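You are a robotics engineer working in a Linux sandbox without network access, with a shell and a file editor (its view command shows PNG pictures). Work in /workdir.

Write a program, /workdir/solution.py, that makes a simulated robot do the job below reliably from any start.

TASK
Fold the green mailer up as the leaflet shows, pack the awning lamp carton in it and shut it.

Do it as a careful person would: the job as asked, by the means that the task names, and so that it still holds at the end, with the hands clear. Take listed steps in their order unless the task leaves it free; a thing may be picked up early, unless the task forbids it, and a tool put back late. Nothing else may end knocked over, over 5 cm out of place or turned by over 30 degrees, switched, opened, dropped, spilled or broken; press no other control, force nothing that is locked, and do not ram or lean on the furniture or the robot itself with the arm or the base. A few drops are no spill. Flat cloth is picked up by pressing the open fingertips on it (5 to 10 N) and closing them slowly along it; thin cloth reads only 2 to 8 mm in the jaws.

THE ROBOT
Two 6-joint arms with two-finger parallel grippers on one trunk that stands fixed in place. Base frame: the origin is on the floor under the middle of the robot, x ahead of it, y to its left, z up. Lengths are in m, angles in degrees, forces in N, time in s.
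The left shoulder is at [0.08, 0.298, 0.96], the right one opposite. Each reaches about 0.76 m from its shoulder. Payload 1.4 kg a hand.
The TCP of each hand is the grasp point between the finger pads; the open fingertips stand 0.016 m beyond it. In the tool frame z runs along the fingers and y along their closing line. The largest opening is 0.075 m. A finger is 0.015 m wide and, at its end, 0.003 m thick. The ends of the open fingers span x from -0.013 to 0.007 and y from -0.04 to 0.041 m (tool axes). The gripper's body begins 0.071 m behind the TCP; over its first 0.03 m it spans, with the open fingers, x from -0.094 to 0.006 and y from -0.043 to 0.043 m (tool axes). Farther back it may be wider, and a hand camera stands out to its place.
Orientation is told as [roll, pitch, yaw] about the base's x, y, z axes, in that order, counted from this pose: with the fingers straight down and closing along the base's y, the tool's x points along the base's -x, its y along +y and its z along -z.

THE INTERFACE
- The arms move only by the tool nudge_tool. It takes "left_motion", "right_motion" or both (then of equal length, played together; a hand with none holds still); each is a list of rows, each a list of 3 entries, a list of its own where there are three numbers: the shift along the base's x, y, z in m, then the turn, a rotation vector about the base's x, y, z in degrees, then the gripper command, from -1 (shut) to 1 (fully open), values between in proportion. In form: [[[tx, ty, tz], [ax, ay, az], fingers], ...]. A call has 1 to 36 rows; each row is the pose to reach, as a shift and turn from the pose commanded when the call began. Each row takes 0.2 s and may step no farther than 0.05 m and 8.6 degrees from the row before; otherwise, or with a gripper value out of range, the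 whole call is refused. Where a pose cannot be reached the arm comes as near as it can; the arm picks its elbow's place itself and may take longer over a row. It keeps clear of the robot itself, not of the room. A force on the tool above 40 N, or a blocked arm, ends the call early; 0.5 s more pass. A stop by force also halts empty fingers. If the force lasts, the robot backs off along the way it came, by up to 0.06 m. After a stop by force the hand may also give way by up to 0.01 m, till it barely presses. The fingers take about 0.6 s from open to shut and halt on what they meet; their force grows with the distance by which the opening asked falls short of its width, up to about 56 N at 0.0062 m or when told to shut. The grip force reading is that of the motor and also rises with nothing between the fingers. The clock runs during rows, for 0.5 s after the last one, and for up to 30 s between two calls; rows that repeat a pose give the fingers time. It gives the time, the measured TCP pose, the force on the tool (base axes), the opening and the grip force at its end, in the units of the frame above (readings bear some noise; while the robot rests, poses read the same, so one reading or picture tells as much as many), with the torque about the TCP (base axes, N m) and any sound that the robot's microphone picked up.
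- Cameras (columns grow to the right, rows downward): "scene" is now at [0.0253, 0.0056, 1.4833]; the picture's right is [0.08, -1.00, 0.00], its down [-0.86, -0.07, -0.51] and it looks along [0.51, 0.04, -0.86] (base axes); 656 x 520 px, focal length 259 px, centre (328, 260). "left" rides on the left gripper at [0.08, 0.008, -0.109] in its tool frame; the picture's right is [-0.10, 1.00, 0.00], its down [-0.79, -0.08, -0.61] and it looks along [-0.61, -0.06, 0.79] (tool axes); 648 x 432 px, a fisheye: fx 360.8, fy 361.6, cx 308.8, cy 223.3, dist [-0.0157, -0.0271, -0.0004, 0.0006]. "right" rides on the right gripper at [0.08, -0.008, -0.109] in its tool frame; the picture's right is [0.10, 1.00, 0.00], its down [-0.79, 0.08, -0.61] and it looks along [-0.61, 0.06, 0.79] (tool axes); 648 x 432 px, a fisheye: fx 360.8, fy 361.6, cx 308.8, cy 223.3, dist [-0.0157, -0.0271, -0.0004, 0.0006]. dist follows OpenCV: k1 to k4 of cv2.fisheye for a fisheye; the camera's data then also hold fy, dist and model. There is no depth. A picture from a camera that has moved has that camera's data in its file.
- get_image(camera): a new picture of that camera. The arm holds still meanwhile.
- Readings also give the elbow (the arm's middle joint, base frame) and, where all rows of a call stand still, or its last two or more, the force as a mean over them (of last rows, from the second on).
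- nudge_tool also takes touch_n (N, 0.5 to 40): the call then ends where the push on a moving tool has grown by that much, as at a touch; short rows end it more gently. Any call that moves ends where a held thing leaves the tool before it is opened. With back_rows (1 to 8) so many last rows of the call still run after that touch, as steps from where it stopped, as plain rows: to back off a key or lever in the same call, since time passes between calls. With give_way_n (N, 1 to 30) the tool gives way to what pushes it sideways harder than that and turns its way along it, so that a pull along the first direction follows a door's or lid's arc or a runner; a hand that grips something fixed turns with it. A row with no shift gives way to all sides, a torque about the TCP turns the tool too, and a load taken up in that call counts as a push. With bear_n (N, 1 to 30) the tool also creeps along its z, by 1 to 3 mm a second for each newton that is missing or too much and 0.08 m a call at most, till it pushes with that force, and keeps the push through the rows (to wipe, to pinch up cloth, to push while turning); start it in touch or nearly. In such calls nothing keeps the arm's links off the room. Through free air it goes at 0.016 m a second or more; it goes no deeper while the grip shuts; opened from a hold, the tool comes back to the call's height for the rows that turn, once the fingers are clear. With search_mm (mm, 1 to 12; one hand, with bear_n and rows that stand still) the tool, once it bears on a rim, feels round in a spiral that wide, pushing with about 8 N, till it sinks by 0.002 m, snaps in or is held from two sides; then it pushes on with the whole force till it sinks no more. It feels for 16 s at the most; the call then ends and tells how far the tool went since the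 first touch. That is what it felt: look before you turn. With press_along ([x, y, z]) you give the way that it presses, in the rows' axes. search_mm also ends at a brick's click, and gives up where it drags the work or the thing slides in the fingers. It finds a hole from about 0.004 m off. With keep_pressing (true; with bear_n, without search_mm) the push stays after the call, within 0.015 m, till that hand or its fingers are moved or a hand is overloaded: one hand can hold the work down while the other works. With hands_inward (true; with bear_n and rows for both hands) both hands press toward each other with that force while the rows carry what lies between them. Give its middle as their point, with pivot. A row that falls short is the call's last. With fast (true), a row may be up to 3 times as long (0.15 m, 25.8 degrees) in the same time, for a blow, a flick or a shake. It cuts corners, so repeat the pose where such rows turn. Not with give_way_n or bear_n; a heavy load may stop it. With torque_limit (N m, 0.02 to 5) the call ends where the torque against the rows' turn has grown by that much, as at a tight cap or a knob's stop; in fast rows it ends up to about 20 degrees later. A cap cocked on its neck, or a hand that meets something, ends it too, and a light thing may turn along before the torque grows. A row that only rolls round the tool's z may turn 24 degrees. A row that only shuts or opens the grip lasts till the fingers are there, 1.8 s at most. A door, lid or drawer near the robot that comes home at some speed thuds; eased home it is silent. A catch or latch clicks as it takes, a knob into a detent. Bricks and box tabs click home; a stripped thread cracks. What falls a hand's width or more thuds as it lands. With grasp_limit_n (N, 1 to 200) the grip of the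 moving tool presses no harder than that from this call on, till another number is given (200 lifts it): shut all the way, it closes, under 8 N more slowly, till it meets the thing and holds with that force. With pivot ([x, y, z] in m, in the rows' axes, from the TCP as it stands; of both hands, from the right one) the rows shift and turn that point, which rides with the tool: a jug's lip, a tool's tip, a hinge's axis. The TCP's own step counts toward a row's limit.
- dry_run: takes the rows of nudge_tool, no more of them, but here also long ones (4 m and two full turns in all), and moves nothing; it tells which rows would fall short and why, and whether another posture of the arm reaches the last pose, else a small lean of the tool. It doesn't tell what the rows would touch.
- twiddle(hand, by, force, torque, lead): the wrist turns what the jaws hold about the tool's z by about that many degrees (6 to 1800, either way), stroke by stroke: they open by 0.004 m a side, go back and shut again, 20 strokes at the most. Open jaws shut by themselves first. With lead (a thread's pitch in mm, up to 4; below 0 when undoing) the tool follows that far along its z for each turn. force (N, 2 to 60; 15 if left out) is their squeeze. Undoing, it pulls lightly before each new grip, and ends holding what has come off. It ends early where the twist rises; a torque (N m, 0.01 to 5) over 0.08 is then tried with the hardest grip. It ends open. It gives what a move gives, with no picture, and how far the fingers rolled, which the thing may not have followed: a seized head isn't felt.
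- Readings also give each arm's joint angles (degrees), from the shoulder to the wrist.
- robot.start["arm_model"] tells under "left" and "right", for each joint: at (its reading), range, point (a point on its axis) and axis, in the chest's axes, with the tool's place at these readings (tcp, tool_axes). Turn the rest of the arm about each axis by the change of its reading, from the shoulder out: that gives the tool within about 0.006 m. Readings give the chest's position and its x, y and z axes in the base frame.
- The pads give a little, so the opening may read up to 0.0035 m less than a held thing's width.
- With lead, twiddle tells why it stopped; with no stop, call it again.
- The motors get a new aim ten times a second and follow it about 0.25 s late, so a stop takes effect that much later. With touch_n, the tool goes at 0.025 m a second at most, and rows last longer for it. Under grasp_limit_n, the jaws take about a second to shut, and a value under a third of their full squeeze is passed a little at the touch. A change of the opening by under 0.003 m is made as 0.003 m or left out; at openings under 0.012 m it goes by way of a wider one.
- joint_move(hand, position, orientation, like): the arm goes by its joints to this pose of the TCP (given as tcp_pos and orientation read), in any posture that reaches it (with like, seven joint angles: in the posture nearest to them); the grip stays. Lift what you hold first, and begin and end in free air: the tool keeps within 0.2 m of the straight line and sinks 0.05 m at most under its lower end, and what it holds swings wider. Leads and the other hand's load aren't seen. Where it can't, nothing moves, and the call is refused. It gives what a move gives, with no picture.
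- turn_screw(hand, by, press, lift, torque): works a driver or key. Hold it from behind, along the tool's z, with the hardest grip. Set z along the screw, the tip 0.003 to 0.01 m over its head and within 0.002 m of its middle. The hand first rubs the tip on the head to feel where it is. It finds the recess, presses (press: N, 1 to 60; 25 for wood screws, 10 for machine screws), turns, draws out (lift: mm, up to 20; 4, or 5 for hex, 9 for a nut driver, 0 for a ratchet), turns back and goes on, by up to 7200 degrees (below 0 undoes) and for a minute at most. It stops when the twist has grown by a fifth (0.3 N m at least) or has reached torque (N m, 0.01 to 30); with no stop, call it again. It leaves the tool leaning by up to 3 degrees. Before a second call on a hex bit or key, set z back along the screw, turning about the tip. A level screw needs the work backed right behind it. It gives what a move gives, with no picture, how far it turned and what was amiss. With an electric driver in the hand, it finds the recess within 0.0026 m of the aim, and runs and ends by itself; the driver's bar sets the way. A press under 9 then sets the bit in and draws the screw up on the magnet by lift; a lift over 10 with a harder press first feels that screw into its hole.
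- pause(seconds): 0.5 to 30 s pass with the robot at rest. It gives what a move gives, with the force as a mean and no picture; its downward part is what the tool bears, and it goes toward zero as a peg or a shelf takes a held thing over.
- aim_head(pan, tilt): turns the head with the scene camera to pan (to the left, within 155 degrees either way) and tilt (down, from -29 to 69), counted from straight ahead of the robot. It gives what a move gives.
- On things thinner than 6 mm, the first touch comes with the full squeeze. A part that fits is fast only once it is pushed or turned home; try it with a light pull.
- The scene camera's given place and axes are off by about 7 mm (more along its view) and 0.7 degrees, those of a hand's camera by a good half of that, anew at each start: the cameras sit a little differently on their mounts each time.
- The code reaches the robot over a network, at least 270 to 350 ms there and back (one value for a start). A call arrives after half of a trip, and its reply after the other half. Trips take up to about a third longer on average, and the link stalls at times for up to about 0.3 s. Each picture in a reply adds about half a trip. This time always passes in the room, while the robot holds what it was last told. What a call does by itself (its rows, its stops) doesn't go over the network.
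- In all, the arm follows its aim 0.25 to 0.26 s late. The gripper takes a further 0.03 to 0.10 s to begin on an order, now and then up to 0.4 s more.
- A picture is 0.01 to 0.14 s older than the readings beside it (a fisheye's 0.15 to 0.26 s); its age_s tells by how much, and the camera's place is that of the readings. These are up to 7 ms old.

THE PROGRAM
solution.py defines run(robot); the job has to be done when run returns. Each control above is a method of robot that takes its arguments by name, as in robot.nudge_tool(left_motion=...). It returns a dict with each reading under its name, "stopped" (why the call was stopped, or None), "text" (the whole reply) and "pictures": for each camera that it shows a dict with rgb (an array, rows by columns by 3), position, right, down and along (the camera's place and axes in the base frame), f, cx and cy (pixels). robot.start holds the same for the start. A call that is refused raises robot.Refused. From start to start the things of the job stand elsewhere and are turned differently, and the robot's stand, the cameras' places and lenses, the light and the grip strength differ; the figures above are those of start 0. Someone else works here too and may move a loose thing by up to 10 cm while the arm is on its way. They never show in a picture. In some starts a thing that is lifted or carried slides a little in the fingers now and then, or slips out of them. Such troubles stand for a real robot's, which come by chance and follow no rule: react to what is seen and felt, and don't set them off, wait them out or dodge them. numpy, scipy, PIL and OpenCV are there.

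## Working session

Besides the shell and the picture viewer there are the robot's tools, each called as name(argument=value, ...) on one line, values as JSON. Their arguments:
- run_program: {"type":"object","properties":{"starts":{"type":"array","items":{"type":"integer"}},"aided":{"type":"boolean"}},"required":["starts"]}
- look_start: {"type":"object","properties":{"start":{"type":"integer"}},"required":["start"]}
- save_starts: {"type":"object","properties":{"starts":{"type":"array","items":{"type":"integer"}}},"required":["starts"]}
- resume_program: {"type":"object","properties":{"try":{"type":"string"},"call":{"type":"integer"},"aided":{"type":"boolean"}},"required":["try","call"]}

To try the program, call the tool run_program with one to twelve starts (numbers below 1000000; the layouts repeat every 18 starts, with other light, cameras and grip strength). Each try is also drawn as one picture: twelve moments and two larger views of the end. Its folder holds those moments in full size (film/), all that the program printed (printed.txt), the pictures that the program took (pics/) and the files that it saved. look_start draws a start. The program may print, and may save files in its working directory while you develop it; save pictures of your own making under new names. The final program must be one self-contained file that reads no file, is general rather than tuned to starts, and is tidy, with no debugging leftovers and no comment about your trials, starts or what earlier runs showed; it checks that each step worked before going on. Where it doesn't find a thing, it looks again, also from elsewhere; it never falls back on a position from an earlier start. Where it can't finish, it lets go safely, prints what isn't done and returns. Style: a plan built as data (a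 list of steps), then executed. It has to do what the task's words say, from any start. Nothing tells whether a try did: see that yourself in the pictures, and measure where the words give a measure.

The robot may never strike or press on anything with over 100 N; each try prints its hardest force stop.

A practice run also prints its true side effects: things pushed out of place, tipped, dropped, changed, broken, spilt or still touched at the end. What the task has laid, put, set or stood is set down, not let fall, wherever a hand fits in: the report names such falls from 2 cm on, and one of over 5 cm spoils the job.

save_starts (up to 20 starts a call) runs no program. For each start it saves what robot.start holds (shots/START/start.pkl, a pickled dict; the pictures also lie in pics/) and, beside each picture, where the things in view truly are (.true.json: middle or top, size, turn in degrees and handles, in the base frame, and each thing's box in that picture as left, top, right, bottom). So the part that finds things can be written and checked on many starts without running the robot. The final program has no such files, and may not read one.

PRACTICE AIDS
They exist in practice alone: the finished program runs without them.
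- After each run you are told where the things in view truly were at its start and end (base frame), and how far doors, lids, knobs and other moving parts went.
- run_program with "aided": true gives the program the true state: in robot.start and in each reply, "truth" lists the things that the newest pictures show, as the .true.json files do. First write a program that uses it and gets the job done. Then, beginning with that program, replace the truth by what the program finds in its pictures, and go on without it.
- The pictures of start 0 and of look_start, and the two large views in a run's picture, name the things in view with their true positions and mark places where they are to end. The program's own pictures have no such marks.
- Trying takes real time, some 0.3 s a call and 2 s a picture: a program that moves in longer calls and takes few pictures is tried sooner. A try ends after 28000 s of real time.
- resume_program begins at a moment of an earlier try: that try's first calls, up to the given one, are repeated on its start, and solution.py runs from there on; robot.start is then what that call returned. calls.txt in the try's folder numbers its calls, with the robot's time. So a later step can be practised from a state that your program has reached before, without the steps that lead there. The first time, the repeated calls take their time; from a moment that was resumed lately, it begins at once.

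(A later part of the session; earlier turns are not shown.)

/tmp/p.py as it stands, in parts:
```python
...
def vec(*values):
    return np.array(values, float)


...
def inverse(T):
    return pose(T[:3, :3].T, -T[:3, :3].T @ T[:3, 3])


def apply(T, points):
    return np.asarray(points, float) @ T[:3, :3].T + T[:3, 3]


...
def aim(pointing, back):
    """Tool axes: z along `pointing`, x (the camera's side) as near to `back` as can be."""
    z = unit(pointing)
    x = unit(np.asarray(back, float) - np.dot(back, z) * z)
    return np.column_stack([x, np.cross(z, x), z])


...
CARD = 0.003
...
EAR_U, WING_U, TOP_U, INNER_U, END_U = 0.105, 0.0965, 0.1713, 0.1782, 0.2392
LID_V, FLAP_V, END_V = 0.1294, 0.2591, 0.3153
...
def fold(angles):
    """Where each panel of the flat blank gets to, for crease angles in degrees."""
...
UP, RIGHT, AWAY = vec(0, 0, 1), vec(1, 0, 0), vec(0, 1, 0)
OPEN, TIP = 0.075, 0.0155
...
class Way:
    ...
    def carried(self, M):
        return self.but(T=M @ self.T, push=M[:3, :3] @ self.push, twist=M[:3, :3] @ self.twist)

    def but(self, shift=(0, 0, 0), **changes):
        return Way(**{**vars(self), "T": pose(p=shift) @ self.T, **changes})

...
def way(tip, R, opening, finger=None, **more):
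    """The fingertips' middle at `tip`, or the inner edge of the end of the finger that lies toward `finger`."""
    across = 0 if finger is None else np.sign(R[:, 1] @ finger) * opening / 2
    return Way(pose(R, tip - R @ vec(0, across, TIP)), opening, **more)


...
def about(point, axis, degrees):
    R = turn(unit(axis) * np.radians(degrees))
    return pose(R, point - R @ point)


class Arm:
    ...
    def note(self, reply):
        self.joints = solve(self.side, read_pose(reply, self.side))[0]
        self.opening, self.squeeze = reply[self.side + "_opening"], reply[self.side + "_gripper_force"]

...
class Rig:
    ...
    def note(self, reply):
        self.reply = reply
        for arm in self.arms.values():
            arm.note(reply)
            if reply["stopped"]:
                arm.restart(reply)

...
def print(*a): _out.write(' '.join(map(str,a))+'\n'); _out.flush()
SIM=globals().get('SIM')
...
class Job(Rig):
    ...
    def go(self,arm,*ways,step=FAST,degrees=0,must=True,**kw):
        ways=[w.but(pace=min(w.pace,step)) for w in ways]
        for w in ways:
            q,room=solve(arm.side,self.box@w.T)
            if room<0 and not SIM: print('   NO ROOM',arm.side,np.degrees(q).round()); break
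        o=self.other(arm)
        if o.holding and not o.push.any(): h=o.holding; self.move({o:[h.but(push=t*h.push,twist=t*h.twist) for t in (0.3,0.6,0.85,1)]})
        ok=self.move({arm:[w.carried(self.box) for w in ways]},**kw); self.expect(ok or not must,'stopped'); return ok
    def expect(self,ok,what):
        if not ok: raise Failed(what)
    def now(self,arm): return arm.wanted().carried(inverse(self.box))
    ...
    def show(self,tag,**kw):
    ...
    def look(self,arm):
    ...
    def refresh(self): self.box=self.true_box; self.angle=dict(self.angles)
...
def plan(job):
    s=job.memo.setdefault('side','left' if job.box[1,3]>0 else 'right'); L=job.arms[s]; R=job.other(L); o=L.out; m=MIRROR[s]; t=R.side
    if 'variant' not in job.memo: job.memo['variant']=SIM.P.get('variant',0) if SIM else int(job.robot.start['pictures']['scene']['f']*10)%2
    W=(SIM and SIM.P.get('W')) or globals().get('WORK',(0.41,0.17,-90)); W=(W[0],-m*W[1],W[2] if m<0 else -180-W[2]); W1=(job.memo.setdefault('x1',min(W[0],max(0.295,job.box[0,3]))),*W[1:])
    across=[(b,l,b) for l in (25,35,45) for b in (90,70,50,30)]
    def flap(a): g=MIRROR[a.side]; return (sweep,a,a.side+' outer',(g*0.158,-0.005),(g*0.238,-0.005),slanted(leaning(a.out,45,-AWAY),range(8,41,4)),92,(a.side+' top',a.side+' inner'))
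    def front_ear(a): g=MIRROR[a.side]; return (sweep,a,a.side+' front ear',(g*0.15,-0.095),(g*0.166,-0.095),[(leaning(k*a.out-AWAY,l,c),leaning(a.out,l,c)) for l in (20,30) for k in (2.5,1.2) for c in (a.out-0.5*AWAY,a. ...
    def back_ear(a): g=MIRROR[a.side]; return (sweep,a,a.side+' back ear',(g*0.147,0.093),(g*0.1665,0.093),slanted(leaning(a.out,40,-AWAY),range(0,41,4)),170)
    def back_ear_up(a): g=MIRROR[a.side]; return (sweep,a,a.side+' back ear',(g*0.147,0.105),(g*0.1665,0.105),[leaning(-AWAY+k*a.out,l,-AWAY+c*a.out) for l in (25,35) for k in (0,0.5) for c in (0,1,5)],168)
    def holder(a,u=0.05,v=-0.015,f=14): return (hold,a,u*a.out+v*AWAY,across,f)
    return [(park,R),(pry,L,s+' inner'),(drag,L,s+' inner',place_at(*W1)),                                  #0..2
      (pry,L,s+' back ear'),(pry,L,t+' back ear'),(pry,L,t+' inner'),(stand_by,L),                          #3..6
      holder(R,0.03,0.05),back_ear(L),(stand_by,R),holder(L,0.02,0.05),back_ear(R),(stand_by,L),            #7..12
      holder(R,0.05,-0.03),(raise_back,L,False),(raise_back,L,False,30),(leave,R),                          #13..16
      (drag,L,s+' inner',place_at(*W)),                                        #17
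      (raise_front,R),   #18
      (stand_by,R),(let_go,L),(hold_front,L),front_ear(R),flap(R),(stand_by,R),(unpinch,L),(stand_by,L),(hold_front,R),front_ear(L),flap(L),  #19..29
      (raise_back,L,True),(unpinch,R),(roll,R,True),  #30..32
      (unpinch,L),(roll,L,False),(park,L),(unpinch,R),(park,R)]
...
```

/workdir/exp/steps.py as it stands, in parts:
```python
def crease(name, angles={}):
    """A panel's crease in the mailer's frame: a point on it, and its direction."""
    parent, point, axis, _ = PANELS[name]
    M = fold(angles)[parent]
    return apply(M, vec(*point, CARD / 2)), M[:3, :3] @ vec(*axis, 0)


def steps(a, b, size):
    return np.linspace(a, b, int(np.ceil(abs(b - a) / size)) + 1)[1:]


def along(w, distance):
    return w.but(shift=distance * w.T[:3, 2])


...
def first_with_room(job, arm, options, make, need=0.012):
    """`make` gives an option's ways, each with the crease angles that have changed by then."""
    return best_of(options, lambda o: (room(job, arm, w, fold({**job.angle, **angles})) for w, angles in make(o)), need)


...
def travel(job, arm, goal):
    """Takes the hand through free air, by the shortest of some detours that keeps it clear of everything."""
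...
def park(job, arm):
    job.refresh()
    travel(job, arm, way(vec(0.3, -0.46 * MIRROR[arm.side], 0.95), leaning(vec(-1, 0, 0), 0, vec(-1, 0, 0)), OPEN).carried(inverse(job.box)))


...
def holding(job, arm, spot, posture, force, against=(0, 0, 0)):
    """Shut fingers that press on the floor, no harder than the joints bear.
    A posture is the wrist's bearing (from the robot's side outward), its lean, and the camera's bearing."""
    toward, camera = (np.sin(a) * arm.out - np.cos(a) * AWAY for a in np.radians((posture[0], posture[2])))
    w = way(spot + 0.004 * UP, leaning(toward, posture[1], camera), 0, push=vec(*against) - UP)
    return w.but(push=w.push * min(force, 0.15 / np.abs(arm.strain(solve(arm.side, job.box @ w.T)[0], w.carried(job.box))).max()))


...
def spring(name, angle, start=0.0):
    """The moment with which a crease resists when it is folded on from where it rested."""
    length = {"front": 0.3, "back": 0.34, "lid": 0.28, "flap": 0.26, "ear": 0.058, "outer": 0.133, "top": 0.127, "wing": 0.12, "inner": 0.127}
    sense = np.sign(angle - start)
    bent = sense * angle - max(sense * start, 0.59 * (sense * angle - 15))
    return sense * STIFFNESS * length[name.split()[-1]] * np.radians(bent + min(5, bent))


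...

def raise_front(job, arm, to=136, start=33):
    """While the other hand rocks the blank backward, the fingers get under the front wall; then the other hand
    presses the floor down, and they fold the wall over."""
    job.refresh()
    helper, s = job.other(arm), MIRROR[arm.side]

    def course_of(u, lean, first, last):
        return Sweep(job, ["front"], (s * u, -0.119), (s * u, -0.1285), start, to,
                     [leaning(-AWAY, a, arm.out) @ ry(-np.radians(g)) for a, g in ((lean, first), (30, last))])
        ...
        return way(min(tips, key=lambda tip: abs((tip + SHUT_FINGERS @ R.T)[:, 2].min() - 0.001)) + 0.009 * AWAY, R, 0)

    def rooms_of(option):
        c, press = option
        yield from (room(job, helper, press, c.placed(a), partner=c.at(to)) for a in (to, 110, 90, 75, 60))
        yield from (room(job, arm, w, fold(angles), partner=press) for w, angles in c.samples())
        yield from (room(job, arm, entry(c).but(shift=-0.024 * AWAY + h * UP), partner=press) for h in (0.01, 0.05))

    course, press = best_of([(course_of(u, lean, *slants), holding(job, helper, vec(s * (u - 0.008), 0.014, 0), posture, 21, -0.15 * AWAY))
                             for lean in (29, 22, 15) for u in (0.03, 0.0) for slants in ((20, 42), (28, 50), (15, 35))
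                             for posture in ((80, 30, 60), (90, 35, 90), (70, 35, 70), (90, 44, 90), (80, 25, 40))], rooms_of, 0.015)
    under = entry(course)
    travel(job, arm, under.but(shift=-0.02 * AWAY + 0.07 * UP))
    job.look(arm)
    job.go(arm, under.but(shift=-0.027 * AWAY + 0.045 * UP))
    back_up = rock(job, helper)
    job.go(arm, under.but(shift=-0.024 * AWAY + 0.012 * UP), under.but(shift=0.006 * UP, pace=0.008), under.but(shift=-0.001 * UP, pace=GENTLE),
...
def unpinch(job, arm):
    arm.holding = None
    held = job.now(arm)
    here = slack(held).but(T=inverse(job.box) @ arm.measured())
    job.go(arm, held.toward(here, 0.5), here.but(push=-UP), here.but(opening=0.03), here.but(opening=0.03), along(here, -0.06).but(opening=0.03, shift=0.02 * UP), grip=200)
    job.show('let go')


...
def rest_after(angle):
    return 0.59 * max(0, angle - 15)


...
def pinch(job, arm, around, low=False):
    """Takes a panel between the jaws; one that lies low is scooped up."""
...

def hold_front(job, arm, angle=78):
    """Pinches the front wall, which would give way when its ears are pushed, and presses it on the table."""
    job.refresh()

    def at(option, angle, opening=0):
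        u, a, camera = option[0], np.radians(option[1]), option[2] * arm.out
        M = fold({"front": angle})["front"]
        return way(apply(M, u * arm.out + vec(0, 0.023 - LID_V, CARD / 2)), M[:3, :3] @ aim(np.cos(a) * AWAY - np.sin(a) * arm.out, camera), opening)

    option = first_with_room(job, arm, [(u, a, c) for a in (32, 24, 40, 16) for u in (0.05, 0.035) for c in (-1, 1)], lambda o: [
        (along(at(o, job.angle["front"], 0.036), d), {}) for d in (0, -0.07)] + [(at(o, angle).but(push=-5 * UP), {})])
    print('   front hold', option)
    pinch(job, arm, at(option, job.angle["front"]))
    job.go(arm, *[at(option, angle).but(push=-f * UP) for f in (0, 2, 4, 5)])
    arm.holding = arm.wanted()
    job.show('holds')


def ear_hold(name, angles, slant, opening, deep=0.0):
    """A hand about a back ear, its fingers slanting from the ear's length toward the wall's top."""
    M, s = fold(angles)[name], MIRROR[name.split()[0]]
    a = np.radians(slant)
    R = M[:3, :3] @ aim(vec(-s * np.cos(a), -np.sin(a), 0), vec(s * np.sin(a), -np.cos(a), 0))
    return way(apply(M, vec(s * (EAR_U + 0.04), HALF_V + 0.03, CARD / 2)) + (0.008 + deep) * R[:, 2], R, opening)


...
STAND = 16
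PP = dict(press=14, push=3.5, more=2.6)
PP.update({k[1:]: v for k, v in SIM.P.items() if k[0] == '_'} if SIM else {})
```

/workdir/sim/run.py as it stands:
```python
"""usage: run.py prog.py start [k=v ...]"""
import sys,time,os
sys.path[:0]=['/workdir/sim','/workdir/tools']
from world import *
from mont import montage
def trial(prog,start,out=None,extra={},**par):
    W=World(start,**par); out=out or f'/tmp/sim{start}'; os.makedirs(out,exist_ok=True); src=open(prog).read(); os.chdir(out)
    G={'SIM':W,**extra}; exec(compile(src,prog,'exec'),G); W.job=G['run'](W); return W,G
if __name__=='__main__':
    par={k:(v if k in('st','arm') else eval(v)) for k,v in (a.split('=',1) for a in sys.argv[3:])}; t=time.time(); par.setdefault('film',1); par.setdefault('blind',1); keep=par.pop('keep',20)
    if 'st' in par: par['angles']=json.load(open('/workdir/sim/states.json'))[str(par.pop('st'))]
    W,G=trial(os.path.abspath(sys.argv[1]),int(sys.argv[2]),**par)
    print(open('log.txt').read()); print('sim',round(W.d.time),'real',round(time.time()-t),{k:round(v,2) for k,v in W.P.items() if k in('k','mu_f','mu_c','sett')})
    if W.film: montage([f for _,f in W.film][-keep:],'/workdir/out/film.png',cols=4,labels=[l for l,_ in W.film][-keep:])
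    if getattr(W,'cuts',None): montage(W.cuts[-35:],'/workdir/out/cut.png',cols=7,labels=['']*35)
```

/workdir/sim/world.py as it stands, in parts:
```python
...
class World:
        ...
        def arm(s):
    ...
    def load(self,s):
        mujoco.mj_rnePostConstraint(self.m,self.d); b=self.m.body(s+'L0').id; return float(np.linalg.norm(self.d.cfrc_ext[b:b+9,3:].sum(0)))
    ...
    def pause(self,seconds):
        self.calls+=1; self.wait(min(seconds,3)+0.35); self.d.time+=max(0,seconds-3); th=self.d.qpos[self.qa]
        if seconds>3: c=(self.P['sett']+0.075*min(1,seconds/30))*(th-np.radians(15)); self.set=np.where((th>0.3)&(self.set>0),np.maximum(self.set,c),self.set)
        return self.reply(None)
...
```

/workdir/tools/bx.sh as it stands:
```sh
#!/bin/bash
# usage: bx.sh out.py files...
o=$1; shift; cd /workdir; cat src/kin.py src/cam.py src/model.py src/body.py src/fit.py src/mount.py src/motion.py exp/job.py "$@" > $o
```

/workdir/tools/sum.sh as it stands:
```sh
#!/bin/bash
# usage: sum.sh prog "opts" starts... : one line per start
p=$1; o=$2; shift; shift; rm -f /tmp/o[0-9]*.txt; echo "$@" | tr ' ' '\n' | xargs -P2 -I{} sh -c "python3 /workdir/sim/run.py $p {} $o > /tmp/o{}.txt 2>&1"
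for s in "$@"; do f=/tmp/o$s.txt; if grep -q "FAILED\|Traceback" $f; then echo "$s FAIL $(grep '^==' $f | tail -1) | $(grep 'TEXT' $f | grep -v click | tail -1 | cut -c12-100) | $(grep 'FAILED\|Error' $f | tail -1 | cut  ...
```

```bash
cd /workdir; cat sim/world.py
```

```text
"""Stand-in for the robot and the mailer, for developing motions."""
import pickle,json,os,copy,mujoco
from scipy.spatial import ConvexHull
for f in ['kin','cam','model','body']: exec(open(f'/workdir/src/{f}.py').read())
KP=vec(75,75,75,13,13,10); BAND=np.radians([0.4,0.88,0.95,1.05,0.95,1.0])
LONG={'front':'front wall','back':'back wall','lid':'lid','flap':'tuck flap'}
for s in SIDES: LONG.update({s+' front ear':s+' front ear',s+' back ear':s+' back ear',s+' outer':s+' outer wall',s+' top':s+' wall top',s+' inner':s+' inner wall',s+' wing':s+' lid wing'})
LENGTH={'front':.21,'back':.21,'lid':.193,'flap':.185,'ear':.058,'outer':.133,'top':.127,'inner':.127,'wing':.12}
def S(a): return ' '.join(f'{x:.6g}' for x in np.ravel(a))
def slab(rows): return np.array([(x,y,z) for z,x0,x1,y0,y1 in rows for x in (x0,x1) for y in (y0,y1)])
def boxv(c,h): return np.array(c)+np.array([(a,b,d) for a in(-1,1) for b in(-1,1) for d in(-1,1)])*h
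def cyl(a,b,r,n=10):
    a,b=vec(*a),vec(*b); R=aim(b-a,(0.3,0.9,0.2)); ring=np.array([R@vec(np.cos(t),np.sin(t),0)*r for t in np.arange(n)*2*np.pi/n]); return np.vstack([a+ring,b+ring])
FINGER=[slab([(0.016,-.0076,.006,0,.0025),(-.0111,-.026,.006,0,.0073)]),slab([(-.0111,-.026,.006,.0002,.0073),(-.033,-.045,.006,.0008,.016)]),slab([(-.033,-.045,.006,.0008,.016),(-.055,-.075,.006,.001,.025),(-.07,-.094,.006,.001,.027)])]
def layout(i):
    T={}
    for c in ['scene','left','right']:
        for t in json.load(open(f'/workdir/shots/{i%18}/pics/000_{c}.true.json'))['things']: T[t['name']]=t
    return T
class World:
    class Refused(Exception): pass
    def __init__(self,start,aided=True,seed=None,place=None,angles={},**par):
        rng=self.rng=np.random.default_rng(start if seed is None else seed); self.aided=aided
        P=self.P=dict(k=rng.uniform(.8,1.3),mu_f=rng.uniform(.48,.62),mu_c=rng.uniform(.42,.5),neg=-175,limit=175,sett=rng.uniform(.58,.6),offs=1.0,imp=10,noslip=3,click=12,mass=0.48); P.update(par)
        self.start0=pickle.load(open(f'/workdir/shots/{start%18}/start.pkl','rb')); L=layout(start)
        m=L['green mailer']; x,y,yaw=place or (*m['centre'][:2],m['yaw']); self.meshes=[]; self.look={}
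        def geom(name,V,colour,attr): self.meshes.append(f'<mesh name="{name}" vertex="{S(V)}"/>'); self.look[name]=(V,colour); return f'<geom name="{name}" type="mesh" mesh="{name}" {attr}/>'
        def panel(n):
            parent,pt,ax,outline=PANELS[n]; o=np.array(outline); V=np.array([(*p,z) for p in o for z in (0,CARD)])
            area=abs(np.sum(o[:,0]*np.roll(o[:,1],-1)-o[:,1]*np.roll(o[:,0],-1)))/2
            j=f'<joint name="{n}" pos="{S((*pt,CARD/2))}" axis="{S((*ax,0))}" range="{P["neg"]} {P["limit"]}" armature="2e-5" solreflimit="0.005 1" solimpfriction="0.99 0.99 0.001"/>' if parent else '<freejoint name="floor"/>'
            at='' if parent else f'pos="{x} {y} 0.7401" euler="0 0 {yaw}"'
            return f'<body name="{n}" {at}>'+j+geom(n,V,(62,128,78),f'mass="{area*P["mass"]}" friction="{P["mu_c"]}" contype="1" conaffinity="1"')+''.join(panel(c) for c in PANELS if PANELS[c][0]==n)+'</body>'
        def arm(s):
            bit=2 if s=='left' else 4; A=f'contype="{bit}" conaffinity="{7-bit}" mass="0.001" priority="1" friction="0.5"'; dark=(38,38,40); k=[0]
            def g(V,a=A,c=dark): k[0]+=1; return geom(f'{s}{k[0]}',V,c,a)
            def J(i,pos,ax,mass): return f'<body name="{s}L{i}" pos="{S(pos)}" gravcomp="1"><inertial pos="0 0 0" mass="{mass}" diaginertia="1e-3 1e-3 1e-3"/><joint name="{s}J{i}" axis="{ax}" armature="{0.05 if i<3 else 0.01}" damping="{KP[i]*0.09}" frictionloss="{KP[i]*BAND[i]}" solimpfriction="0.999 0.999 0.001" solreffriction="0.005 1"/>'
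            F=''.join(f'<body name="{s}F{i}" gravcomp="1"><inertial pos="0 0 0" mass="0.05" diaginertia="2e-5 2e-5 2e-5"/><joint name="{s}F{i}" type="slide" axis="0 {sg} 0" range="-0.002 0.0375" armature="0.3" damping="30"/>'+''.join(g(V*(1,sg,1),A.replace('"0.5"',f'"{P["mu_f"]} 0.003" condim="4"')) for V in FINGER)+'</body>' for i,sg in enumerate((1,-1)))
            hand=g(boxv((-.044,0,-.08),(.05,.043,.01)))+g(cyl((-.044,0,-.09),(-.044,0,-.195),.03))+g(boxv((-.083,0,-.101),(.014,.012,.011)))+g(boxv((.035,0,-.119),(.05,.006,.005)))+g(boxv((.092,-.008*MIRROR[s],-.121),(.011,.011,.011)))
            return (J(0,arm_base(s),'0 0 1',1)+J(1,(.02,0,0),'0 1 0',1)+g(cyl((0,0,0),(0,0,.264),.04),'contype="0" conaffinity="0"',(230,225,220))+J(2,(0,0,.264),'0 1 0',.8)+g(cyl((0,0,0),(.22,0,.05),.035),A,(230,225,220))
                +J(3,(.245,0,.06),'0 1 0',.5)+g(cyl((0,-.035,0),(0,.035,0),.03))+g(cyl((.04,0,-.074),(.092,0,-.074),.029))+J(4,(0,0,-.074),'-1 0 0',.3)+J(5,(0,0,0),'0 0 -1',.3)
                +f'<body name="{s}T" pos="{S(DOWN@WRIST_TO_TCP)}" quat="0 0 1 0" gravcomp="1"><inertial pos="-0.04 0 -0.1" mass="0.3" diaginertia="5e-4 5e-4 5e-4"/>'+hand+F+'</body>'*7)
        def loose(n,t,half,mass,col): return f'<body name="{n}" pos="{t["centre"][0]} {t["centre"][1]} {0.7435+half[2]}" euler="0 0 {t["yaw"]}"><freejoint name="{n}"/>'+geom(n,boxv((0,0,0),half),col,f'mass="{mass}" friction="0.5"')+'</body>'
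        if place: L['awning lamp carton']=dict(zip(('centre','yaw'),(P.get('carton',(.5,-.25)),P.get('cyaw',20))))
        things=loose('carton',L['awning lamp carton'],(.065,.026,.016),.08,(225,200,60))
        if 'drill bit' in L: things+=loose('bit',L['drill bit'],(.052,.003,.003),.02,(90,70,40))
        self.look['table']=(boxv((.5,.05,.72),(.42,.7,.02)),(205,168,120)); self.look['platform']=(boxv((-.05,0,.825),(.195,.42,.027)),(50,50,52))
        foot={**{k:.62 for k in (5,6,8,9,11,14)},10:.64,**{k:.66 for k in (7,12,13,16)},1:2}.get(start%18,.73); self.foot=foot
        things+=geom('leaflet',boxv((.002,0,.15),(.002,.3,.15))@ry(np.radians(30)).T+(foot,.2,.74),(235,235,228),'friction="0.4" contype="1" conaffinity="7"')
        bodies=panel('floor')+arm('left')+arm('right')
        xml=f'''<mujoco><option timestep="0.002" cone="elliptic" impratio="{P['imp']}" integrator="implicitfast" noslip_iterations="{P['noslip']}"><flag multiccd="enable"/></option>
<default><geom solref="0.005 1" solimp="0.95 0.99 0.001"/></default><asset>{''.join(self.meshes)}</asset><worldbody><geom name="table" type="plane" size="2 2 0.1" pos="0 0 0.74" friction="{P['mu_c']}"/>{bodies}{things}</worldbody>
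<contact>{''.join(f'<pair geom1="table" geom2="{s}{k}" friction="1 1 0.003 0.0001 0.0001" solref="0.005 1" solimp="0.95 0.99 0.001"/>' for s in SIDES for k in (1,4))}{''.join(f'<exclude body1="{s} outer" body2="{s} inner"/>' for s in SIDES)}</contact>
<equality>{'<weld body1="floor" solref="0.01 1"/>' if P.get('weld') else ''}{''.join(f'<joint joint1="{s}F0" joint2="{s}F1" solref="0.005 1" solimp="0.99 0.999 0.001"/>' for s in SIDES)}</equality>
<actuator>{''.join(f'<position joint="{s}J{i}" kp="{KP[i]}"/>' for s in SIDES for i in range(6))}{''.join(f'<position joint="{s}F{i}" kp="18000" forcelimited="true" forcerange="-56 56"/>' for s in SIDES for i in range(2))}</actuator></mujoco>'''
        m=self.m=mujoco.MjModel.from_xml_string(xml); d=self.d=mujoco.MjData(m)
        a=m.joint('floor').dofadr[0]; m.dof_armature[a:a+6]=P.get('arm',1)*vec(.15,.15,.15,1e-3,1e-3,1e-3); mujoco.mj_setConst(m,d)
        self.names=[n for n in PANELS if n!='floor']; self.jid=np.array([m.joint(n).id for n in self.names]); self.qa=m.jnt_qposadr[self.jid]; da=m.jnt_dofadr[self.jid]
        self.K=np.array([LENGTH[n.split()[-1]]*(P.get('kk',1.4) if ' ' not in n else 1) for n in self.names])*P['k']; m.jnt_stiffness[self.jid]=self.K; m.dof_damping[da]=self.K*0.03; m.dof_frictionloss[da]=self.K*np.radians(P.get('band',5))
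        self.set=np.zeros(len(self.names)); self.latched={s:False for s in SIDES}
        for n,a in angles.items(): i=self.names.index(n); d.qpos[self.qa[i]]=self.set[i]=np.radians(a)
        self.aq={s:m.joint(s+'J0').qposadr[0] for s in SIDES}; self.cmd={}; self.aim={}; self.goal={}; self.grip={}; self.limit={}; self.gpos={}; self.dq={}; self.wob={}; self.mount={}; self.camerr={}
        for k,s in enumerate(SIDES):
            self.dq[s]=np.radians(rng.normal(0,1,6)*[1,.7,.9,1.8,2.5,3])*P['offs']; self.wob[s]=rng.normal(0,1,(6,6))*np.radians(.25)*P['offs']
            self.cmd[s]=read_pose(self.start0,s); q=self.q0=solve(s,self.cmd[s])[0]; self.aim[s]=q.copy(); self.goal[s]=q.copy(); d.qpos[self.aq[s]:self.aq[s]+6]=q+self.off(s,q); d.qpos[self.aq[s]+6:self.aq[s]+8]=.0375
            self.grip[s]=self.gpos[s]=.075; self.limit[s]=56
            self.mount[s]=inverse(self.cmd[s])@View(self.start0['pictures'][s]).T; self.camerr[s]=pose(turn(rng.normal(0,.004,3)*P['offs']),rng.normal(0,.002,3)*P['offs'])
        self.camerr['scene']=pose(turn(rng.normal(0,.007,3)*P['offs']),rng.normal(0,.004,3)*P['offs']); self.head=list(self.start0['head pan, tilt']); self.sceneT=View(self.start0['pictures']['scene']).T
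        self.events=[]; self.film=[]; self.rays={}; self.calls=0; self.hard=0; self.touched=set(); self.sound=[]; self.ontick=None; self.peak=np.zeros(len(self.names))
        self.planes={}
        for n,(V,c) in self.look.items(): e=np.unique(ConvexHull(V).equations.round(6),axis=0); self.planes[n]=(e,V.mean(0),np.linalg.norm(V-V.mean(0),axis=1).max(),vec(*c))
        self.wait(0.3); self.d.time=0; self.origin={n:self.body(n) for n in ('carton','bit') if n in self.look}
        self.start=self.reply(None); self.start['pictures']={c:self.picture(c) for c in ('scene','left','right')}
    def off(self,s,q): return self.dq[s]+self.wob[s]@np.sin(q)
    def body(self,n): b=self.d.body(n); return pose(b.xmat.reshape(3,3),b.xpos)
    def q(self,s): t=self.d.qpos[self.aq[s]:self.aq[s]+6]; return t-self.off(s,t-self.dq[s])
    def opening(self,s): return float(self.d.qpos[self.aq[s]+6:self.aq[s]+8].sum())
    def angles(self): return dict(zip(self.names,np.degrees(self.d.qpos[self.qa])))
    def tick(self):
        m,d=self.m,self.d; th=d.qpos[self.qa]; y=np.radians(15); c=self.P['sett']; self.peak=np.maximum(self.peak,th)
        self.set=np.where(th>y,np.maximum(self.set,c*(th-y)),np.where(th<-y,np.minimum(self.set,c*(th+y)),self.set))
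        back=np.radians(18); self.set=np.where(self.set>0,np.minimum(self.set,np.maximum(th+back,0)),np.maximum(self.set,np.minimum(th-back,0)))
        m.qpos_spring[self.qa]=self.set
        for n,a in self.P.get('pin',{}).items(): i=self.names.index(n); m.qpos_spring[self.qa[i]]=np.radians(a); m.jnt_stiffness[self.jid[i]]=6
        for k,s in enumerate(SIDES):
            ii=[self.names.index(f'{s} {n}') for n in ('outer','top','inner')]; a=np.degrees(th[ii])
            if not self.latched[s] and abs(a[0]-90)<self.P['click'] and abs(a.sum()-270)<self.P['click']*.7: self.latched[s]=True; m.jnt_stiffness[self.jid[ii]]=8; self.sound.append('click'); self.note(s+' click')
            if self.latched[s]: m.qpos_spring[self.qa[ii]]=np.pi/2
            self.aim[s]+=(self.goal[s]-self.aim[s])*0.13; d.ctrl[6*k:6*k+6]=self.aim[s]+self.off(s,self.aim[s])
            lim=self.limit[s]; w=self.opening(s); want=self.grip[s]-(0.0062 if self.grip[s]<1e-4 else 0); rate=0.02*(0.125 if lim>=56 or want>self.gpos[s] else 0.075 if lim>=8 else 0.025)
            self.gpos[s]=max(self.gpos[s]+np.clip(want-self.gpos[s],-rate,rate),w-0.0065); d.ctrl[12+2*k:14+2*k]=self.gpos[s]/2; m.actuator_forcerange[12+2*k:14+2*k]=(-min(lim,56),56)
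        mujoco.mj_step(m,d,10)
        if self.ontick: self.ontick(self)
        if getattr(self,'cut',None) and round(d.time/0.02)%self.cut[0]==0: self.section(*self.cut[1:])
    def wait(self,t):
        for _ in range(int(round(t/0.02))): self.tick()
    def note(self,t): self.events.append(f'{self.d.time:.0f}s call {self.calls}: {t}')
    def wrench(self,s): q=self.q(s); J=jacobian(s,q); return -np.linalg.solve(J@J.T+1e-5*np.eye(6),J@(KP*(self.aim[s]-q)))
    def load(self,s):
        mujoco.mj_rnePostConstraint(self.m,self.d); b=self.m.body(s+'L0').id; return float(np.linalg.norm(self.d.cfrc_ext[b:b+9,3:].sum(0)))
    def contacts(self):
        out={}; f=np.zeros(6)
        for i,c in enumerate(self.d.contact):
            a,b=sorted((self.m.geom(c.geom1).name,self.m.geom(c.geom2).name)); mujoco.mj_contactForce(self.m,self.d,i,f)
            if f[0]>0.02: out[a,b]=out.get((a,b),0)+f[0]
        return out
    def reply(self,stopped,text=''):
        r=dict(stopped=stopped,text=text+' '.join(self.sound),time_s=round(self.d.time,1)); self.sound=[]; r['head pan, tilt']=list(self.head)
        for k,s in enumerate(SIDES):
            q=self.q(s); T=forward(s,q); W=self.wrench(s); g=MIRROR[s]; a=np.degrees(q)
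            r.update({s+'_tcp_pos':T[:3,3].round(4).tolist(),s+'_orientation':Rotation.from_matrix(T[:3,:3]@DOWN).as_euler('xyz',degrees=True).round(1).tolist(),s+'_wrist_force':W[:3].round(1).tolist(),s+'_moment':W[3:].round(2).tolist(),
                s+'_opening':round(max(0,self.opening(s)),4),s+'_gripper_force':round(max(0,-self.d.actuator_force[12+2*k]),1),s+'_joint angles':np.round([g*a[0],a[1],0,a[2]+90,a[3]+90,g*a[4]+90,g*a[5]],1).tolist()})
        if self.aided:
            def thing(n,T,h): return dict(name=n,centre=apply(T,(0,0,h)).tolist(),yaw=np.degrees(np.arctan2(T[1,0],T[0,0])),tilt=round(np.degrees(np.arccos(min(1,T[2,2])))))
            r['truth']=[thing('green mailer',self.body('floor'),CARD/2),thing('awning lamp carton',self.body('carton'),0)]+[dict(name='green mailer '+LONG[n],now=round(a,1)) for n,a in self.angles().items()]
        r['pictures']={}; return r
    def shortfall(self,P,G):
        Q={}
        for s in SIDES:
            Q[s],room=solve(s,P[s])
            if room<-0.003: return Q,f'{s}: out of reach {np.degrees(Q[s]).round()}'
        B={s:balls(s,Q[s],G[s]) for s in SIDES}
        for s in SIDES:
            if body_clearance(s,B[s])<0: return Q,f"{s}: the arm would meet the robot's body"
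        return Q,('the arm would meet the other arm' if arm_clearance(B['left'],B['right'])<-0.005 else None)
    def nudge_tool(self,left_motion=None,right_motion=None,grasp_limit_n=None):
        M={s:r for s,r in zip(SIDES,(left_motion,right_motion)) if r}; n=len(next(iter(M.values()))); self.calls+=1
        assert 1<=n<=36 and all(len(r)==n for r in M.values())
        C=dict(self.cmd); rows={s:[pose(turn(np.radians(a))@C[s][:3,:3],C[s][:3,3]+t) for t,a,g in r] for s,r in M.items()}
        for s in M:
            for A,B in zip([C[s]]+rows[s],rows[s]):
                dd,a=gap(A,B)
                if dd>0.0501 or a>np.radians(8.61): raise self.Refused('row too long')
            if any(abs(g)>1 for _,_,g in M[s]): raise self.Refused('gripper value')
            if grasp_limit_n: self.limit[s]=grasp_limit_n
        self.wait(0.18); stopped=None; text=''; short=[]; G0={s:self.opening(s) for s in SIDES}
        for i in range(n):
            P={s:rows[s][i] if s in M else C[s] for s in SIDES}; only=all(gap(P[s],self.cmd[s])[0]<1e-6 and gap(P[s],self.cmd[s])[1]<1e-5 for s in M); changed=False
            for s in M: g=(M[s][i][2]+1)*0.0375; changed|=abs(g-self.grip[s])>1e-4; self.grip[s]=g
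            Q,why=self.shortfall(P,G0)
            if why:
                short.append(i+1); reason=why
                Q={s:np.clip(Q[s],JOINT_LOW,JOINT_HIGH) if 'reach' in why and s in Q else self.goal[s] for s in SIDES}; P={s:forward(s,Q[s]) if s in M else P[s] for s in SIDES}
            A=dict(self.goal); self.cmd=P; steps=max(10,int(max(np.abs(Q[s]-A[s]).max() for s in M)/0.025))
            for k in range(steps+(80 if only and changed else 0)):
                if k>=steps and all(abs(self.d.qvel[self.m.joint(s+'F0').dofadr[0]])<0.003 for s in M): break
                for s in M: self.goal[s]=A[s]+(Q[s]-A[s])*min(1,(k+1)/steps)
                self.tick()
                if k%5==4:
                    for s in M:
                        F=self.load(s); lag=gap(forward(s,self.aim[s]),forward(s,self.q(s)))[0]; slow=np.abs(self.d.qvel[self.m.joint(s+'J0').dofadr[0]:][:6]).max()<0.2; self.hard=max(self.hard,F); self.lag=max(getattr(self,'lag',0),lag); F=min(F,np.linalg.norm(self.wrench(s)[:3])+5)
                        if F>38 or (slow and np.abs(self.aim[s]-self.q(s)).max()>0.265): stopped=f'stopped in row {i+1} ({s}): {F:.0f} N, lag {lag:.3f} '+' '.join(f'{a}|{b}:{f:.0f}' for (a,b),f in sorted(self.contacts().items(),key=lambda x:-x[1])[:5]).replace('left','L').replace('right','R')+f' W{self.wrench(s).round(1)}'
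                    if stopped: break
            if stopped:
                self.note(stopped)
                for s in SIDES: self.goal[s]=self.q(s); self.cmd[s]=forward(s,self.goal[s])
                break
            if short: break
        if short: text=''.join(f"{s} hand out of reach, approached as far as the arm can: rows {', '.join(map(str,short))} ({reason})\n" for s in M)
        self.wait(0.5); r=self.reply(stopped,text+(stopped or '')); self.wait(0.18); return r
    def pause(self,seconds):
        self.calls+=1; self.wait(min(seconds,3)+0.35); self.d.time+=max(0,seconds-3); th=self.d.qpos[self.qa]
        if seconds>3: c=(self.P['sett']+0.075*min(1,seconds/30))*(th-np.radians(15)); self.set=np.where((th>0.3)&(self.set>0),np.maximum(self.set,c),self.set)
        return self.reply(None)
    def aim_head(self,pan,tilt):
        self.calls+=1; H=lambda p,t: pose(rz(np.radians(p))@ry(np.radians(t)),(0,0,1.51)); self.sceneT=H(pan,tilt)@inverse(H(*self.head))@self.sceneT; self.head=[pan,tilt]; self.wait(1); return self.reply(None)
    def get_image(self,camera): self.calls+=1; self.wait(0.25); r={k:v for k,v in self.reply(None).items() if k in('truth','text','stopped')}; r['pictures']={camera:self.picture(camera)}; self.wait(0.25); return r
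    def picture(self,c):
        p=dict(self.start0['pictures'][c]); T=self.sceneT if c=='scene' else forward(c,self.q(c))@self.mount[c]; p.update(position=T[:3,3],right=T[:3,0],down=T[:3,1],along=T[:3,2])
        if c not in self.rays: h,w=p['rgb'].shape[:2]; self.rays[c]=View(p).rays(np.dstack(np.meshgrid(np.arange(w),np.arange(h)))).astype(np.float32)
        if self.P.get('blind'): p['rgb']=p['rgb']*0; return p
        p['rgb']=self.render((T if c=='scene' else self.body(c+'T')@self.mount[c])@self.camerr[c],self.rays[c],hide=(c+'10',c+'11') if c!='scene' else ()); return p
    def render(self,T,rays,hide=()):
        h,w=rays.shape[:2]; D=rays.reshape(-1,3); depth=np.full(len(D),9,np.float32); img=np.full((len(D),3),150,np.float32); sun=unit((-.3,.35,1))
        coarse=rays[4::8,4::8]; cell=(np.minimum(np.arange(h)//8,coarse.shape[0]-1)[:,None]*coarse.shape[1]+np.minimum(np.arange(w)//8,coarse.shape[1]-1)).ravel(); coarse=coarse.reshape(-1,3)
        def cast(d,n,b):
            a=d@n.T; t=b/np.where(np.abs(a)<1e-9,1e-9,a); enter=np.where(a<0,t,-9); k=enter.argmax(1); t0=enter[np.arange(len(k)),k]; return t0,k,(t0<np.where(a>=0,t,9).min(1))&(t0>0.004)
        for name,(e,c,r,col) in self.planes.items():
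            if name in hide: continue
            B=np.eye(4) if name in('table','platform') else self.body(self.m.body(self.m.geom(name).bodyid[0]).name); C=inverse(B)@T
            n=(e[:,:3]@C[:3,:3]).astype(np.float32); b=(-e[:,3]-e[:,:3]@C[:3,3]).astype(np.float32); far=np.linalg.norm(c-C[:3,3])+r
            fat=b+np.float32(far*0.03); idx=np.flatnonzero((cast(coarse,n,fat)[2]|(fat.min()>-0.005))[cell])
            if not len(idx): continue
            t,k,hit=cast(D[idx],n,b); hit&=t<depth[idx]; N=e[:,:3]@B[:3,:3].T
            depth[idx[hit]]=t[hit]; img[idx[hit]]=(col*(0.55+0.45*np.maximum(N@sun,0)+0.1*N[:,0]**2)[:,None])[k[hit]]
        return np.clip(cv2.GaussianBlur(img.reshape(h,w,3),(0,0),0.7),0,255).astype(np.uint8)
    def shot(self,eye=(-.35,-.45,.4),size=(330,250),f=420,at=(0,0.03,0.05)):
        B=self.body('floor'); B=pose(rz(np.arctan2(B[1,0],B[0,0])),(B[0,3],B[1,3],.74)); e=apply(B,eye); R=aim(apply(B,at)-e,(0,0,-1))@rz(-np.pi/2)
        X,Y=np.meshgrid(np.arange(size[0])-size[0]/2,np.arange(size[1])-size[1]/2); rays=np.dstack([X/f,Y/f,np.ones_like(X)]); rays/=np.linalg.norm(rays,axis=2,keepdims=True)
        return self.render(pose(R,e),rays.astype(np.float32),hide=('platform','left12','left13','right12','right13'))
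    def section(self,axis,centre,sides,names,scale=900):
        """cross-section sketch: axis 0 = u-z, 1 = v-z"""
        B=self.body('floor'); B=inverse(pose(rz(np.arctan2(B[1,0],B[0,0])),(B[0,3],B[1,3],.74))); w,h=190,170; img=np.full((h,w,3),255,np.uint8)
        def px(P): return np.column_stack([(P[:,axis]-centre)*scale+w/2,h-8-P[:,2]*scale])
        def draw(V,c): cv2.polylines(img,[cv2.convexHull(np.int32(px(V)*8))],True,c,1,cv2.LINE_AA,3)
        cv2.line(img,(0,h-8),(w,h-8),(150,110,60))
        for n in names: draw(apply(B@self.body(n),self.look[n][0]),(0,130,0) if 'ear' not in n else (230,150,0))
        for s in sides:
            for k in range(1,8):
                g=self.m.geom(f'{s}{k}'); draw(apply(B@self.body(self.m.body(g.bodyid[0]).name),self.look[g.name][0]),(0,0,0))
            a=self.job_.arms[s] if hasattr(self,'job_') else None
        C=self.contacts(); t=[f"{a.replace('right','R').replace('left','L')[:9]}|{b.replace('right','R').replace('left','L')[:9]} {f:.0f}" for (a,b),f in sorted(C.items(),key=lambda x:-x[1]) if f>0.8 and 'table' not in (a,b)][:3]
        for i,x in enumerate([f'{self.d.time:.1f}']+t): cv2.putText(img,x,(2,9+10*i),cv2.FONT_HERSHEY_PLAIN,0.75,(200,0,0))
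        self.cuts=getattr(self,'cuts',[])+[img]
```

```bash
cd /workdir; python3 - <<'E'
s=open('exp/steps.py').read()
s=s.replace("def raise_front(job, arm, to=136, start=33):","def raise_front(job, arm, to=148, start=33):")
s=s.replace("holding(job, helper, vec(s * (u - 0.008), 0.014, 0), posture, 21, -0.15 * AWAY))","holding(job, helper, vec(s * (u - 0.008), PP['hv'], 0), posture, 21, -0.15 * AWAY))")
s=s.replace("PP = dict(press=14, push=3.5, more=2.6)","PP = dict(press=14, push=3.5, more=2.6, hv=0.026)")
s=s.replace("def hold_front(job, arm, angle=78):","def hold_front(job, arm, angle=80):")
s=s.replace('''def ear_hold(name''','''def set_front(job, arm, angle=93):
    """Turns the pinched front wall upright, so that its ears lie on the floor, and lets it go."""
    job.refresh()
    held = job.now(arm)
    job.go(arm, *[held.carried(about(*crease("front"), a)) for a in steps(0, angle - job.angle["front"], 4)], step=0.01)
    job.show('upright')
    unpinch(job, arm)


def ear_hold(name''')
open('exp/steps.py','w').write(s)
s=open('exp/m6.py').read()
s=s.replace("(raise_back,L,True),(unpinch,R),","(raise_back,L,True),(set_front,R),")
open('exp/m6.py','w').write(s)
E
tools/bx.sh /tmp/p.py exp/steps.py exp/m6.py; time tools/sum.sh /tmp/p.py "film=0 err=0.001 st=f place=[.42,.19,-90] range=[18,19]" 5 7 8 9; grep -h "option\|swept\|left\b\|spare" /tmp/o5.txt /tmp/o7.txt | cut -c1-150
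```

```text
5 ok clicks=0  sim 80 re
7 ok clicks=0  sim 84 re
8 ok clicks=0  sim 79 re
9 ok clicks=0  sim 81 re
   option 19 of 90 0.015
[24] swept 45s @423,191,-90 l[-6,33,6]w0 r[-1,-35,34]w0 
[26] left 79s @425,192,-90 l[-7,29,6]w0 r[20,-104,140]w0 front=88
   option 4 of 90 0.015
[25] swept 49s @420,190,-90 l[23,35,6]w0 r[30,-36,31]w0 
[27] left 82s @421,191,-90 l[23,34,6]w0 r[49,-99,139]w0 front=89 RI=19
real	0m23.575s
user	0m43.393s
sys	0m0.492s
```

```bash
cd /workdir; python3 - <<'E'
import json
S=json.load(open('sim/states.json'))
box={"back":90,"front":90,**{f"{s} {n}":90 for s in("left","right") for n in("back ear","front ear","outer","top","inner")}}
S['b']=box; S['c']={**box,"lid":-8,"flap":64,"left wing":96,"right wing":96}; S['bf']={**box,"lid":-8,"flap":64}
json.dump(S,open('sim/states.json','w'))
E
cat > exp/end.py <<'E'


def fold_flap(job, arm, to=122):
    """Pinches the tuck flap by its corner and turns it over, while the lid leans back."""
    job.refresh()
    start = dict(job.angle)

    def angles(t, option):
        return {**start, "flap": start["flap"] + t * (to - start["flap"]), "lid": start["lid"] + t * (option[0] - start["lid"])}

    def at(t, option, loaded=True):
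        now, slant = angles(t, option), np.radians(option[1])
        placed, pointing = fold(now), -np.cos(slant) * AWAY - np.sin(slant) * arm.out
        tip = apply(placed["flap"], 0.066 * arm.out + vec(0, 0.292, CARD / 2))
        flap, lid = (loaded * spring(name, now[name], start[name]) for name in ("flap", "lid"))
        push = placed["lid"][:3, 2] * (lid - flap) / (FLAP_V - LID_V)
        return way(tip, placed["flap"][:3, :3] @ aim(pointing, option[2] * np.cross(pointing, UP)), 0, push=push,
                   twist=flap * RIGHT + np.cross((crease("flap", now)[0] - tip) * (0, 1, 1), push))

    options = [(lid, slant, camera) for lid in (-15, -22, -30) for slant in (70, 55, 80) for camera in (-1, 1)]
    option = first_with_room(job, arm, options, lambda o: [
        (along(at(0, o), -0.07).but(opening=0.036), {}), *[(at(t, o), angles(t, o)) for t in (1, 0.5, 0)]], 0.018)
    print('   flap', option)
    pinch(job, arm, at(0, option, False))
    job.go(arm, *[at(t, option) for t in steps(0, 1, 0.05)], step=0.015)
    job.show('folded')
    job.go(arm, *[at(t, option, False) for t in steps(1, (rest_after(to) - start["flap"]) / (to - start["flap"]), 0.06)], step=0.015)
    unpinch(job, arm)


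def fold_wing(job, arm, wait=10):
    """One finger turns a wing from behind; then the other gets behind the lid, and they squeeze the two together."""
    job.refresh()
    name, start = arm.side + " wing", dict(job.angle)

    def angles(angle):
        return {**start, name: angle, "lid": start["lid"] + np.interp(angle, (0, 25, 60, 100), (0, 8, 8, 0))}

    def at(angle, option, loaded=True):
        lean, camera, turned = option
        placed = fold(angles(angle))
        a, behind_lid = np.radians(turned * np.interp(angle, (120, 165), (1, 0))), -placed["lid"][:3, 2]
        down = -placed["lid"][:3, 1]
        level = np.cos(a) * arm.out + np.sin(a) * behind_lid
        R = aim(np.cos(np.radians(lean)) * down - np.sin(np.radians(lean)) * level, camera * down - 0 * level)
        touch = apply(placed[name], (WING_U + np.interp(angle, (0, 90, 140), (0.04, 0.04, 0.034))) * arm.out + 0.205 * AWAY)
        normal = placed[name][:3, 2]
        across = R[:, 1] * np.sign(R[:, 1] @ behind_lid)
        tip = touch - normal * max(0, (FINGER_END * (1, np.sign(R[:, 1] @ -across), 1) @ R.T @ normal).max())
        to_lid = apply(inverse(placed["lid"]), tip)[2] / (across @ behind_lid)
        opening = np.clip(to_lid + np.interp(angle, (85, 100, 120), (0.03, 0.008, 0)), 0.008, OPEN) if angle > 85 else OPEN
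        push = loaded * spring(name, angle, start[name]) / 0.04 * normal
        return way(tip, R, opening, -behind_lid, push=push - (angle > 100) * (push @ behind_lid) * behind_lid)

    options = [(lean, camera, turned) for turned in (15, 8, 0) for lean in (80, 70, 60, 50, 40) for camera in (1, -1)]
    option = first_with_room(job, arm, options, lambda o: [
        (at(start[name], o).but(shift=0.03 * arm.out + 0.012 * AWAY), {}), *[(at(a, o), angles(a)) for a in (170, 130, 90, 45)]])
    print('   wing', option)
    first = at(start[name], option, False).but(shift=0.012 * AWAY)
    travel(job, arm, first.but(shift=0.04 * arm.out))
    job.look(arm)
    job.go(arm, first, *[at(a, option) for a in steps(start[name], 100, 8)], step=0.012, grip=25)
    job.show('turned')
    job.go(arm, *[at(a, option) for a in steps(100, 165, 6)], *[at(170, option, False).but(opening=0)] * 3, step=0.012)
    job.show('squeezed')
    job.expect(0.003 < arm.opening < 0.016, 'wing')
    job.note(job.robot.pause(seconds=wait))
    free = at(85, option, False)
    job.go(arm, *[at(a, option, False) for a in steps(170, 85, 12)], free.but(shift=0.03 * arm.out), step=0.015, grip=200)
    job.show('left')


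FINGER_END = np.array([(x, y, 0) for x in (-0.0076, 0.006) for y in (0, 0.0025)])
E
cat > exp/m7.py <<'E'
def plan(job):
    L,R=job.arms['left'],job.arms['right']
    inside=[(b,l,c) for l in (20,30,10) for b in (60,30,90) for c in (b,0,90)]
    def holder(a,u=0.0,v=-0.015,f=14): return (hold,a,u*a.out+v*AWAY,inside,f)
    return [holder(L),(fold_flap,R),(fold_wing,R),(stand_by,R),(stand_by,L),holder(R),(fold_wing,L),(stand_by,L),(stand_by,R)]
def main(job):
    P=plan(job); a,b=(SIM and SIM.P.get('range')) or globals().get('RANGE',(0,99))
    if SIM: [(park(job,x),job.look(x)) for x in job.arms.values()]
    for k,(f,*args) in list(enumerate(P))[a:b]:
        print('==',k,f.__name__,args[0].side,args[1] if len(args)>1 and isinstance(args[1],str) else ''); f(job,*args)
E
tools/bx.sh /tmp/p.py exp/steps.py exp/end.py exp/m7.py; time python3 sim/run.py /tmp/p.py 5 film=1 keep=16 err=0.001 st=b place=[.42,.19,-90] contacts=1 "view={'eye':(-.1,-.5,.5),'at':(0,.03,.11),'f':380}" | cut -c1-170
```

```text
== 0 hold left 
   option 12 of 27 0.006
[10] holds 16s @420,190,-90 l[2,-15,6]w0 front=90 back=90 LFE=90 LBE=90 LO=90 LT=90 LI=90 RFE=90 RBE=90 RO=90 RT=90 RI=90
       floor|table:23.7 floor|L4:11.8 floor|L1:9.5
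== 1 fold_flap right 
   option 6 of 18 0.024
   flap (-22, 70, -1)
[15] pinched 28s @420,194,-91 l[4,-18,6]w0 back=86 flap=8
       flap|R4:54.9 flap|R1:52.7 floor|table:30.5 floor|L4:8.6 floor|L1:8.4
[16] folded 33s @424,196,-93 l[5,-19,6]w0 r[65,75,172]w2 lid=-20 flap=125
       flap|R4:56.7 flap|R1:55.8 floor|L1:5.6 R back ear|R top:4.4 floor|table:4.0 L back ear|L top:2.1
[18] let go 38s @423,198,-92 l[5,-19,6]w0 back=90 lid=-4 flap=60
       floor|table:12.9 floor|L1:9.9 floor|L4:4.9
== 2 fold_wing right 
   option 20 of 30 0.01
   wing (80, 1, 0)
[21] turned 47s @423,198,-92 l[5,-19,6]w0 r[91,57,139]w48 back=87 RW=99
       floor|table:25.9 floor|L1:13.3 floor|L4:8.4 R wing|R1:2.5 lid|R4:0.5
[22] squeezed 51s @427,203,-90 l[6,-20,6]w0 r[81,69,133]w5 back=91 RW=176
       R wing|R1:22.7 floor|table:20.0 lid|R4:15.1 floor|L1:11.6 R wing|R4:9.1 floor|L4:3.0
[24] left 64s @426,205,-89 l[8,-20,6]w0 r[142,53,138]w75 RW=103
       floor|table:17.3 floor|L1:12.0 floor|L4:4.1
== 3 stand_by right 
== 4 stand_by left 
   option 1 of 6 0.019
== 5 hold right 
   option 11 of 27 -0.004
[33] holds 87s @424,204,-89 l[-243,-41,151]w75 r[-1,-16,6]w0 front=87 lid=-1
       floor|table:26.0 floor|R4:22.0
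== 6 fold_wing left 
   option 28 of 30 -0.055
   wing (40, 1, 0)
   travel spare 0.0 [np.float64(0.062), np.float64(-0.057)]
   TEXT 34 left hand out of reach, approached as far as the arm can: rows 14 (left: out of reach [ 19.  67. -66.  -2.  36. 104.])
[34] FAILED stopped 90s @422,203,-90 l[-211,171,143]w75 r[-1,-16,6]w0 
       floor|table:26.6 floor|R4:22.5

sim 91 real 13 {'k': 1.2, 'mu_f': 0.59, 'mu_c': 0.46, 'sett': 0.59}
real	0m13.462s
user	0m14.313s
sys	0m0.128s
```

```bash
cd /workdir; cat tools/kk.py; ls exp/end.py exp/m7.py
```

```text
"""kinematic scratch: exec this for a fake job"""
import types,pickle,os
os.chdir('/tmp')
for f in ['src/kin','src/cam','src/model','src/body','src/motion','exp/steps']: exec(open(f'/workdir/{f}.py').read())
np.set_printoptions(precision=3,suppress=True,linewidth=170)
start=pickle.load(open('/workdir/shots/7/start.pkl','rb'))
job=Rig(types.SimpleNamespace(start=start)); L,R=job.arms['left'],job.arms['right']; job.angle={n:0. for n in PANELS if n!='floor'}
for a in (L,R): a.aim=solve(a.side,way(vec(0.2,-0.6*MIRROR[a.side],1.0),leaning(vec(-1,0,0),0,vec(-1,0,0)),0).T)[0]
def parts(arm,w,placed=None):
    q,turning=solve(arm.side,job.box@w.T); c=balls(arm.side,q,w.opening); r=BALL_RADIUS-WORKING; o=job.other(arm)
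    return np.degrees(q).round(),np.array([0.15*turning,body_clearance(arm.side,c),(c[:,2]-r-0.74).min(),arm_clearance(c,balls(o.side,o.aim,o.opening)),(card_clearance(placed,apply(inverse(job.box),c))-r).min() if placed else 9])
exp/end.py
exp/m7.py
```

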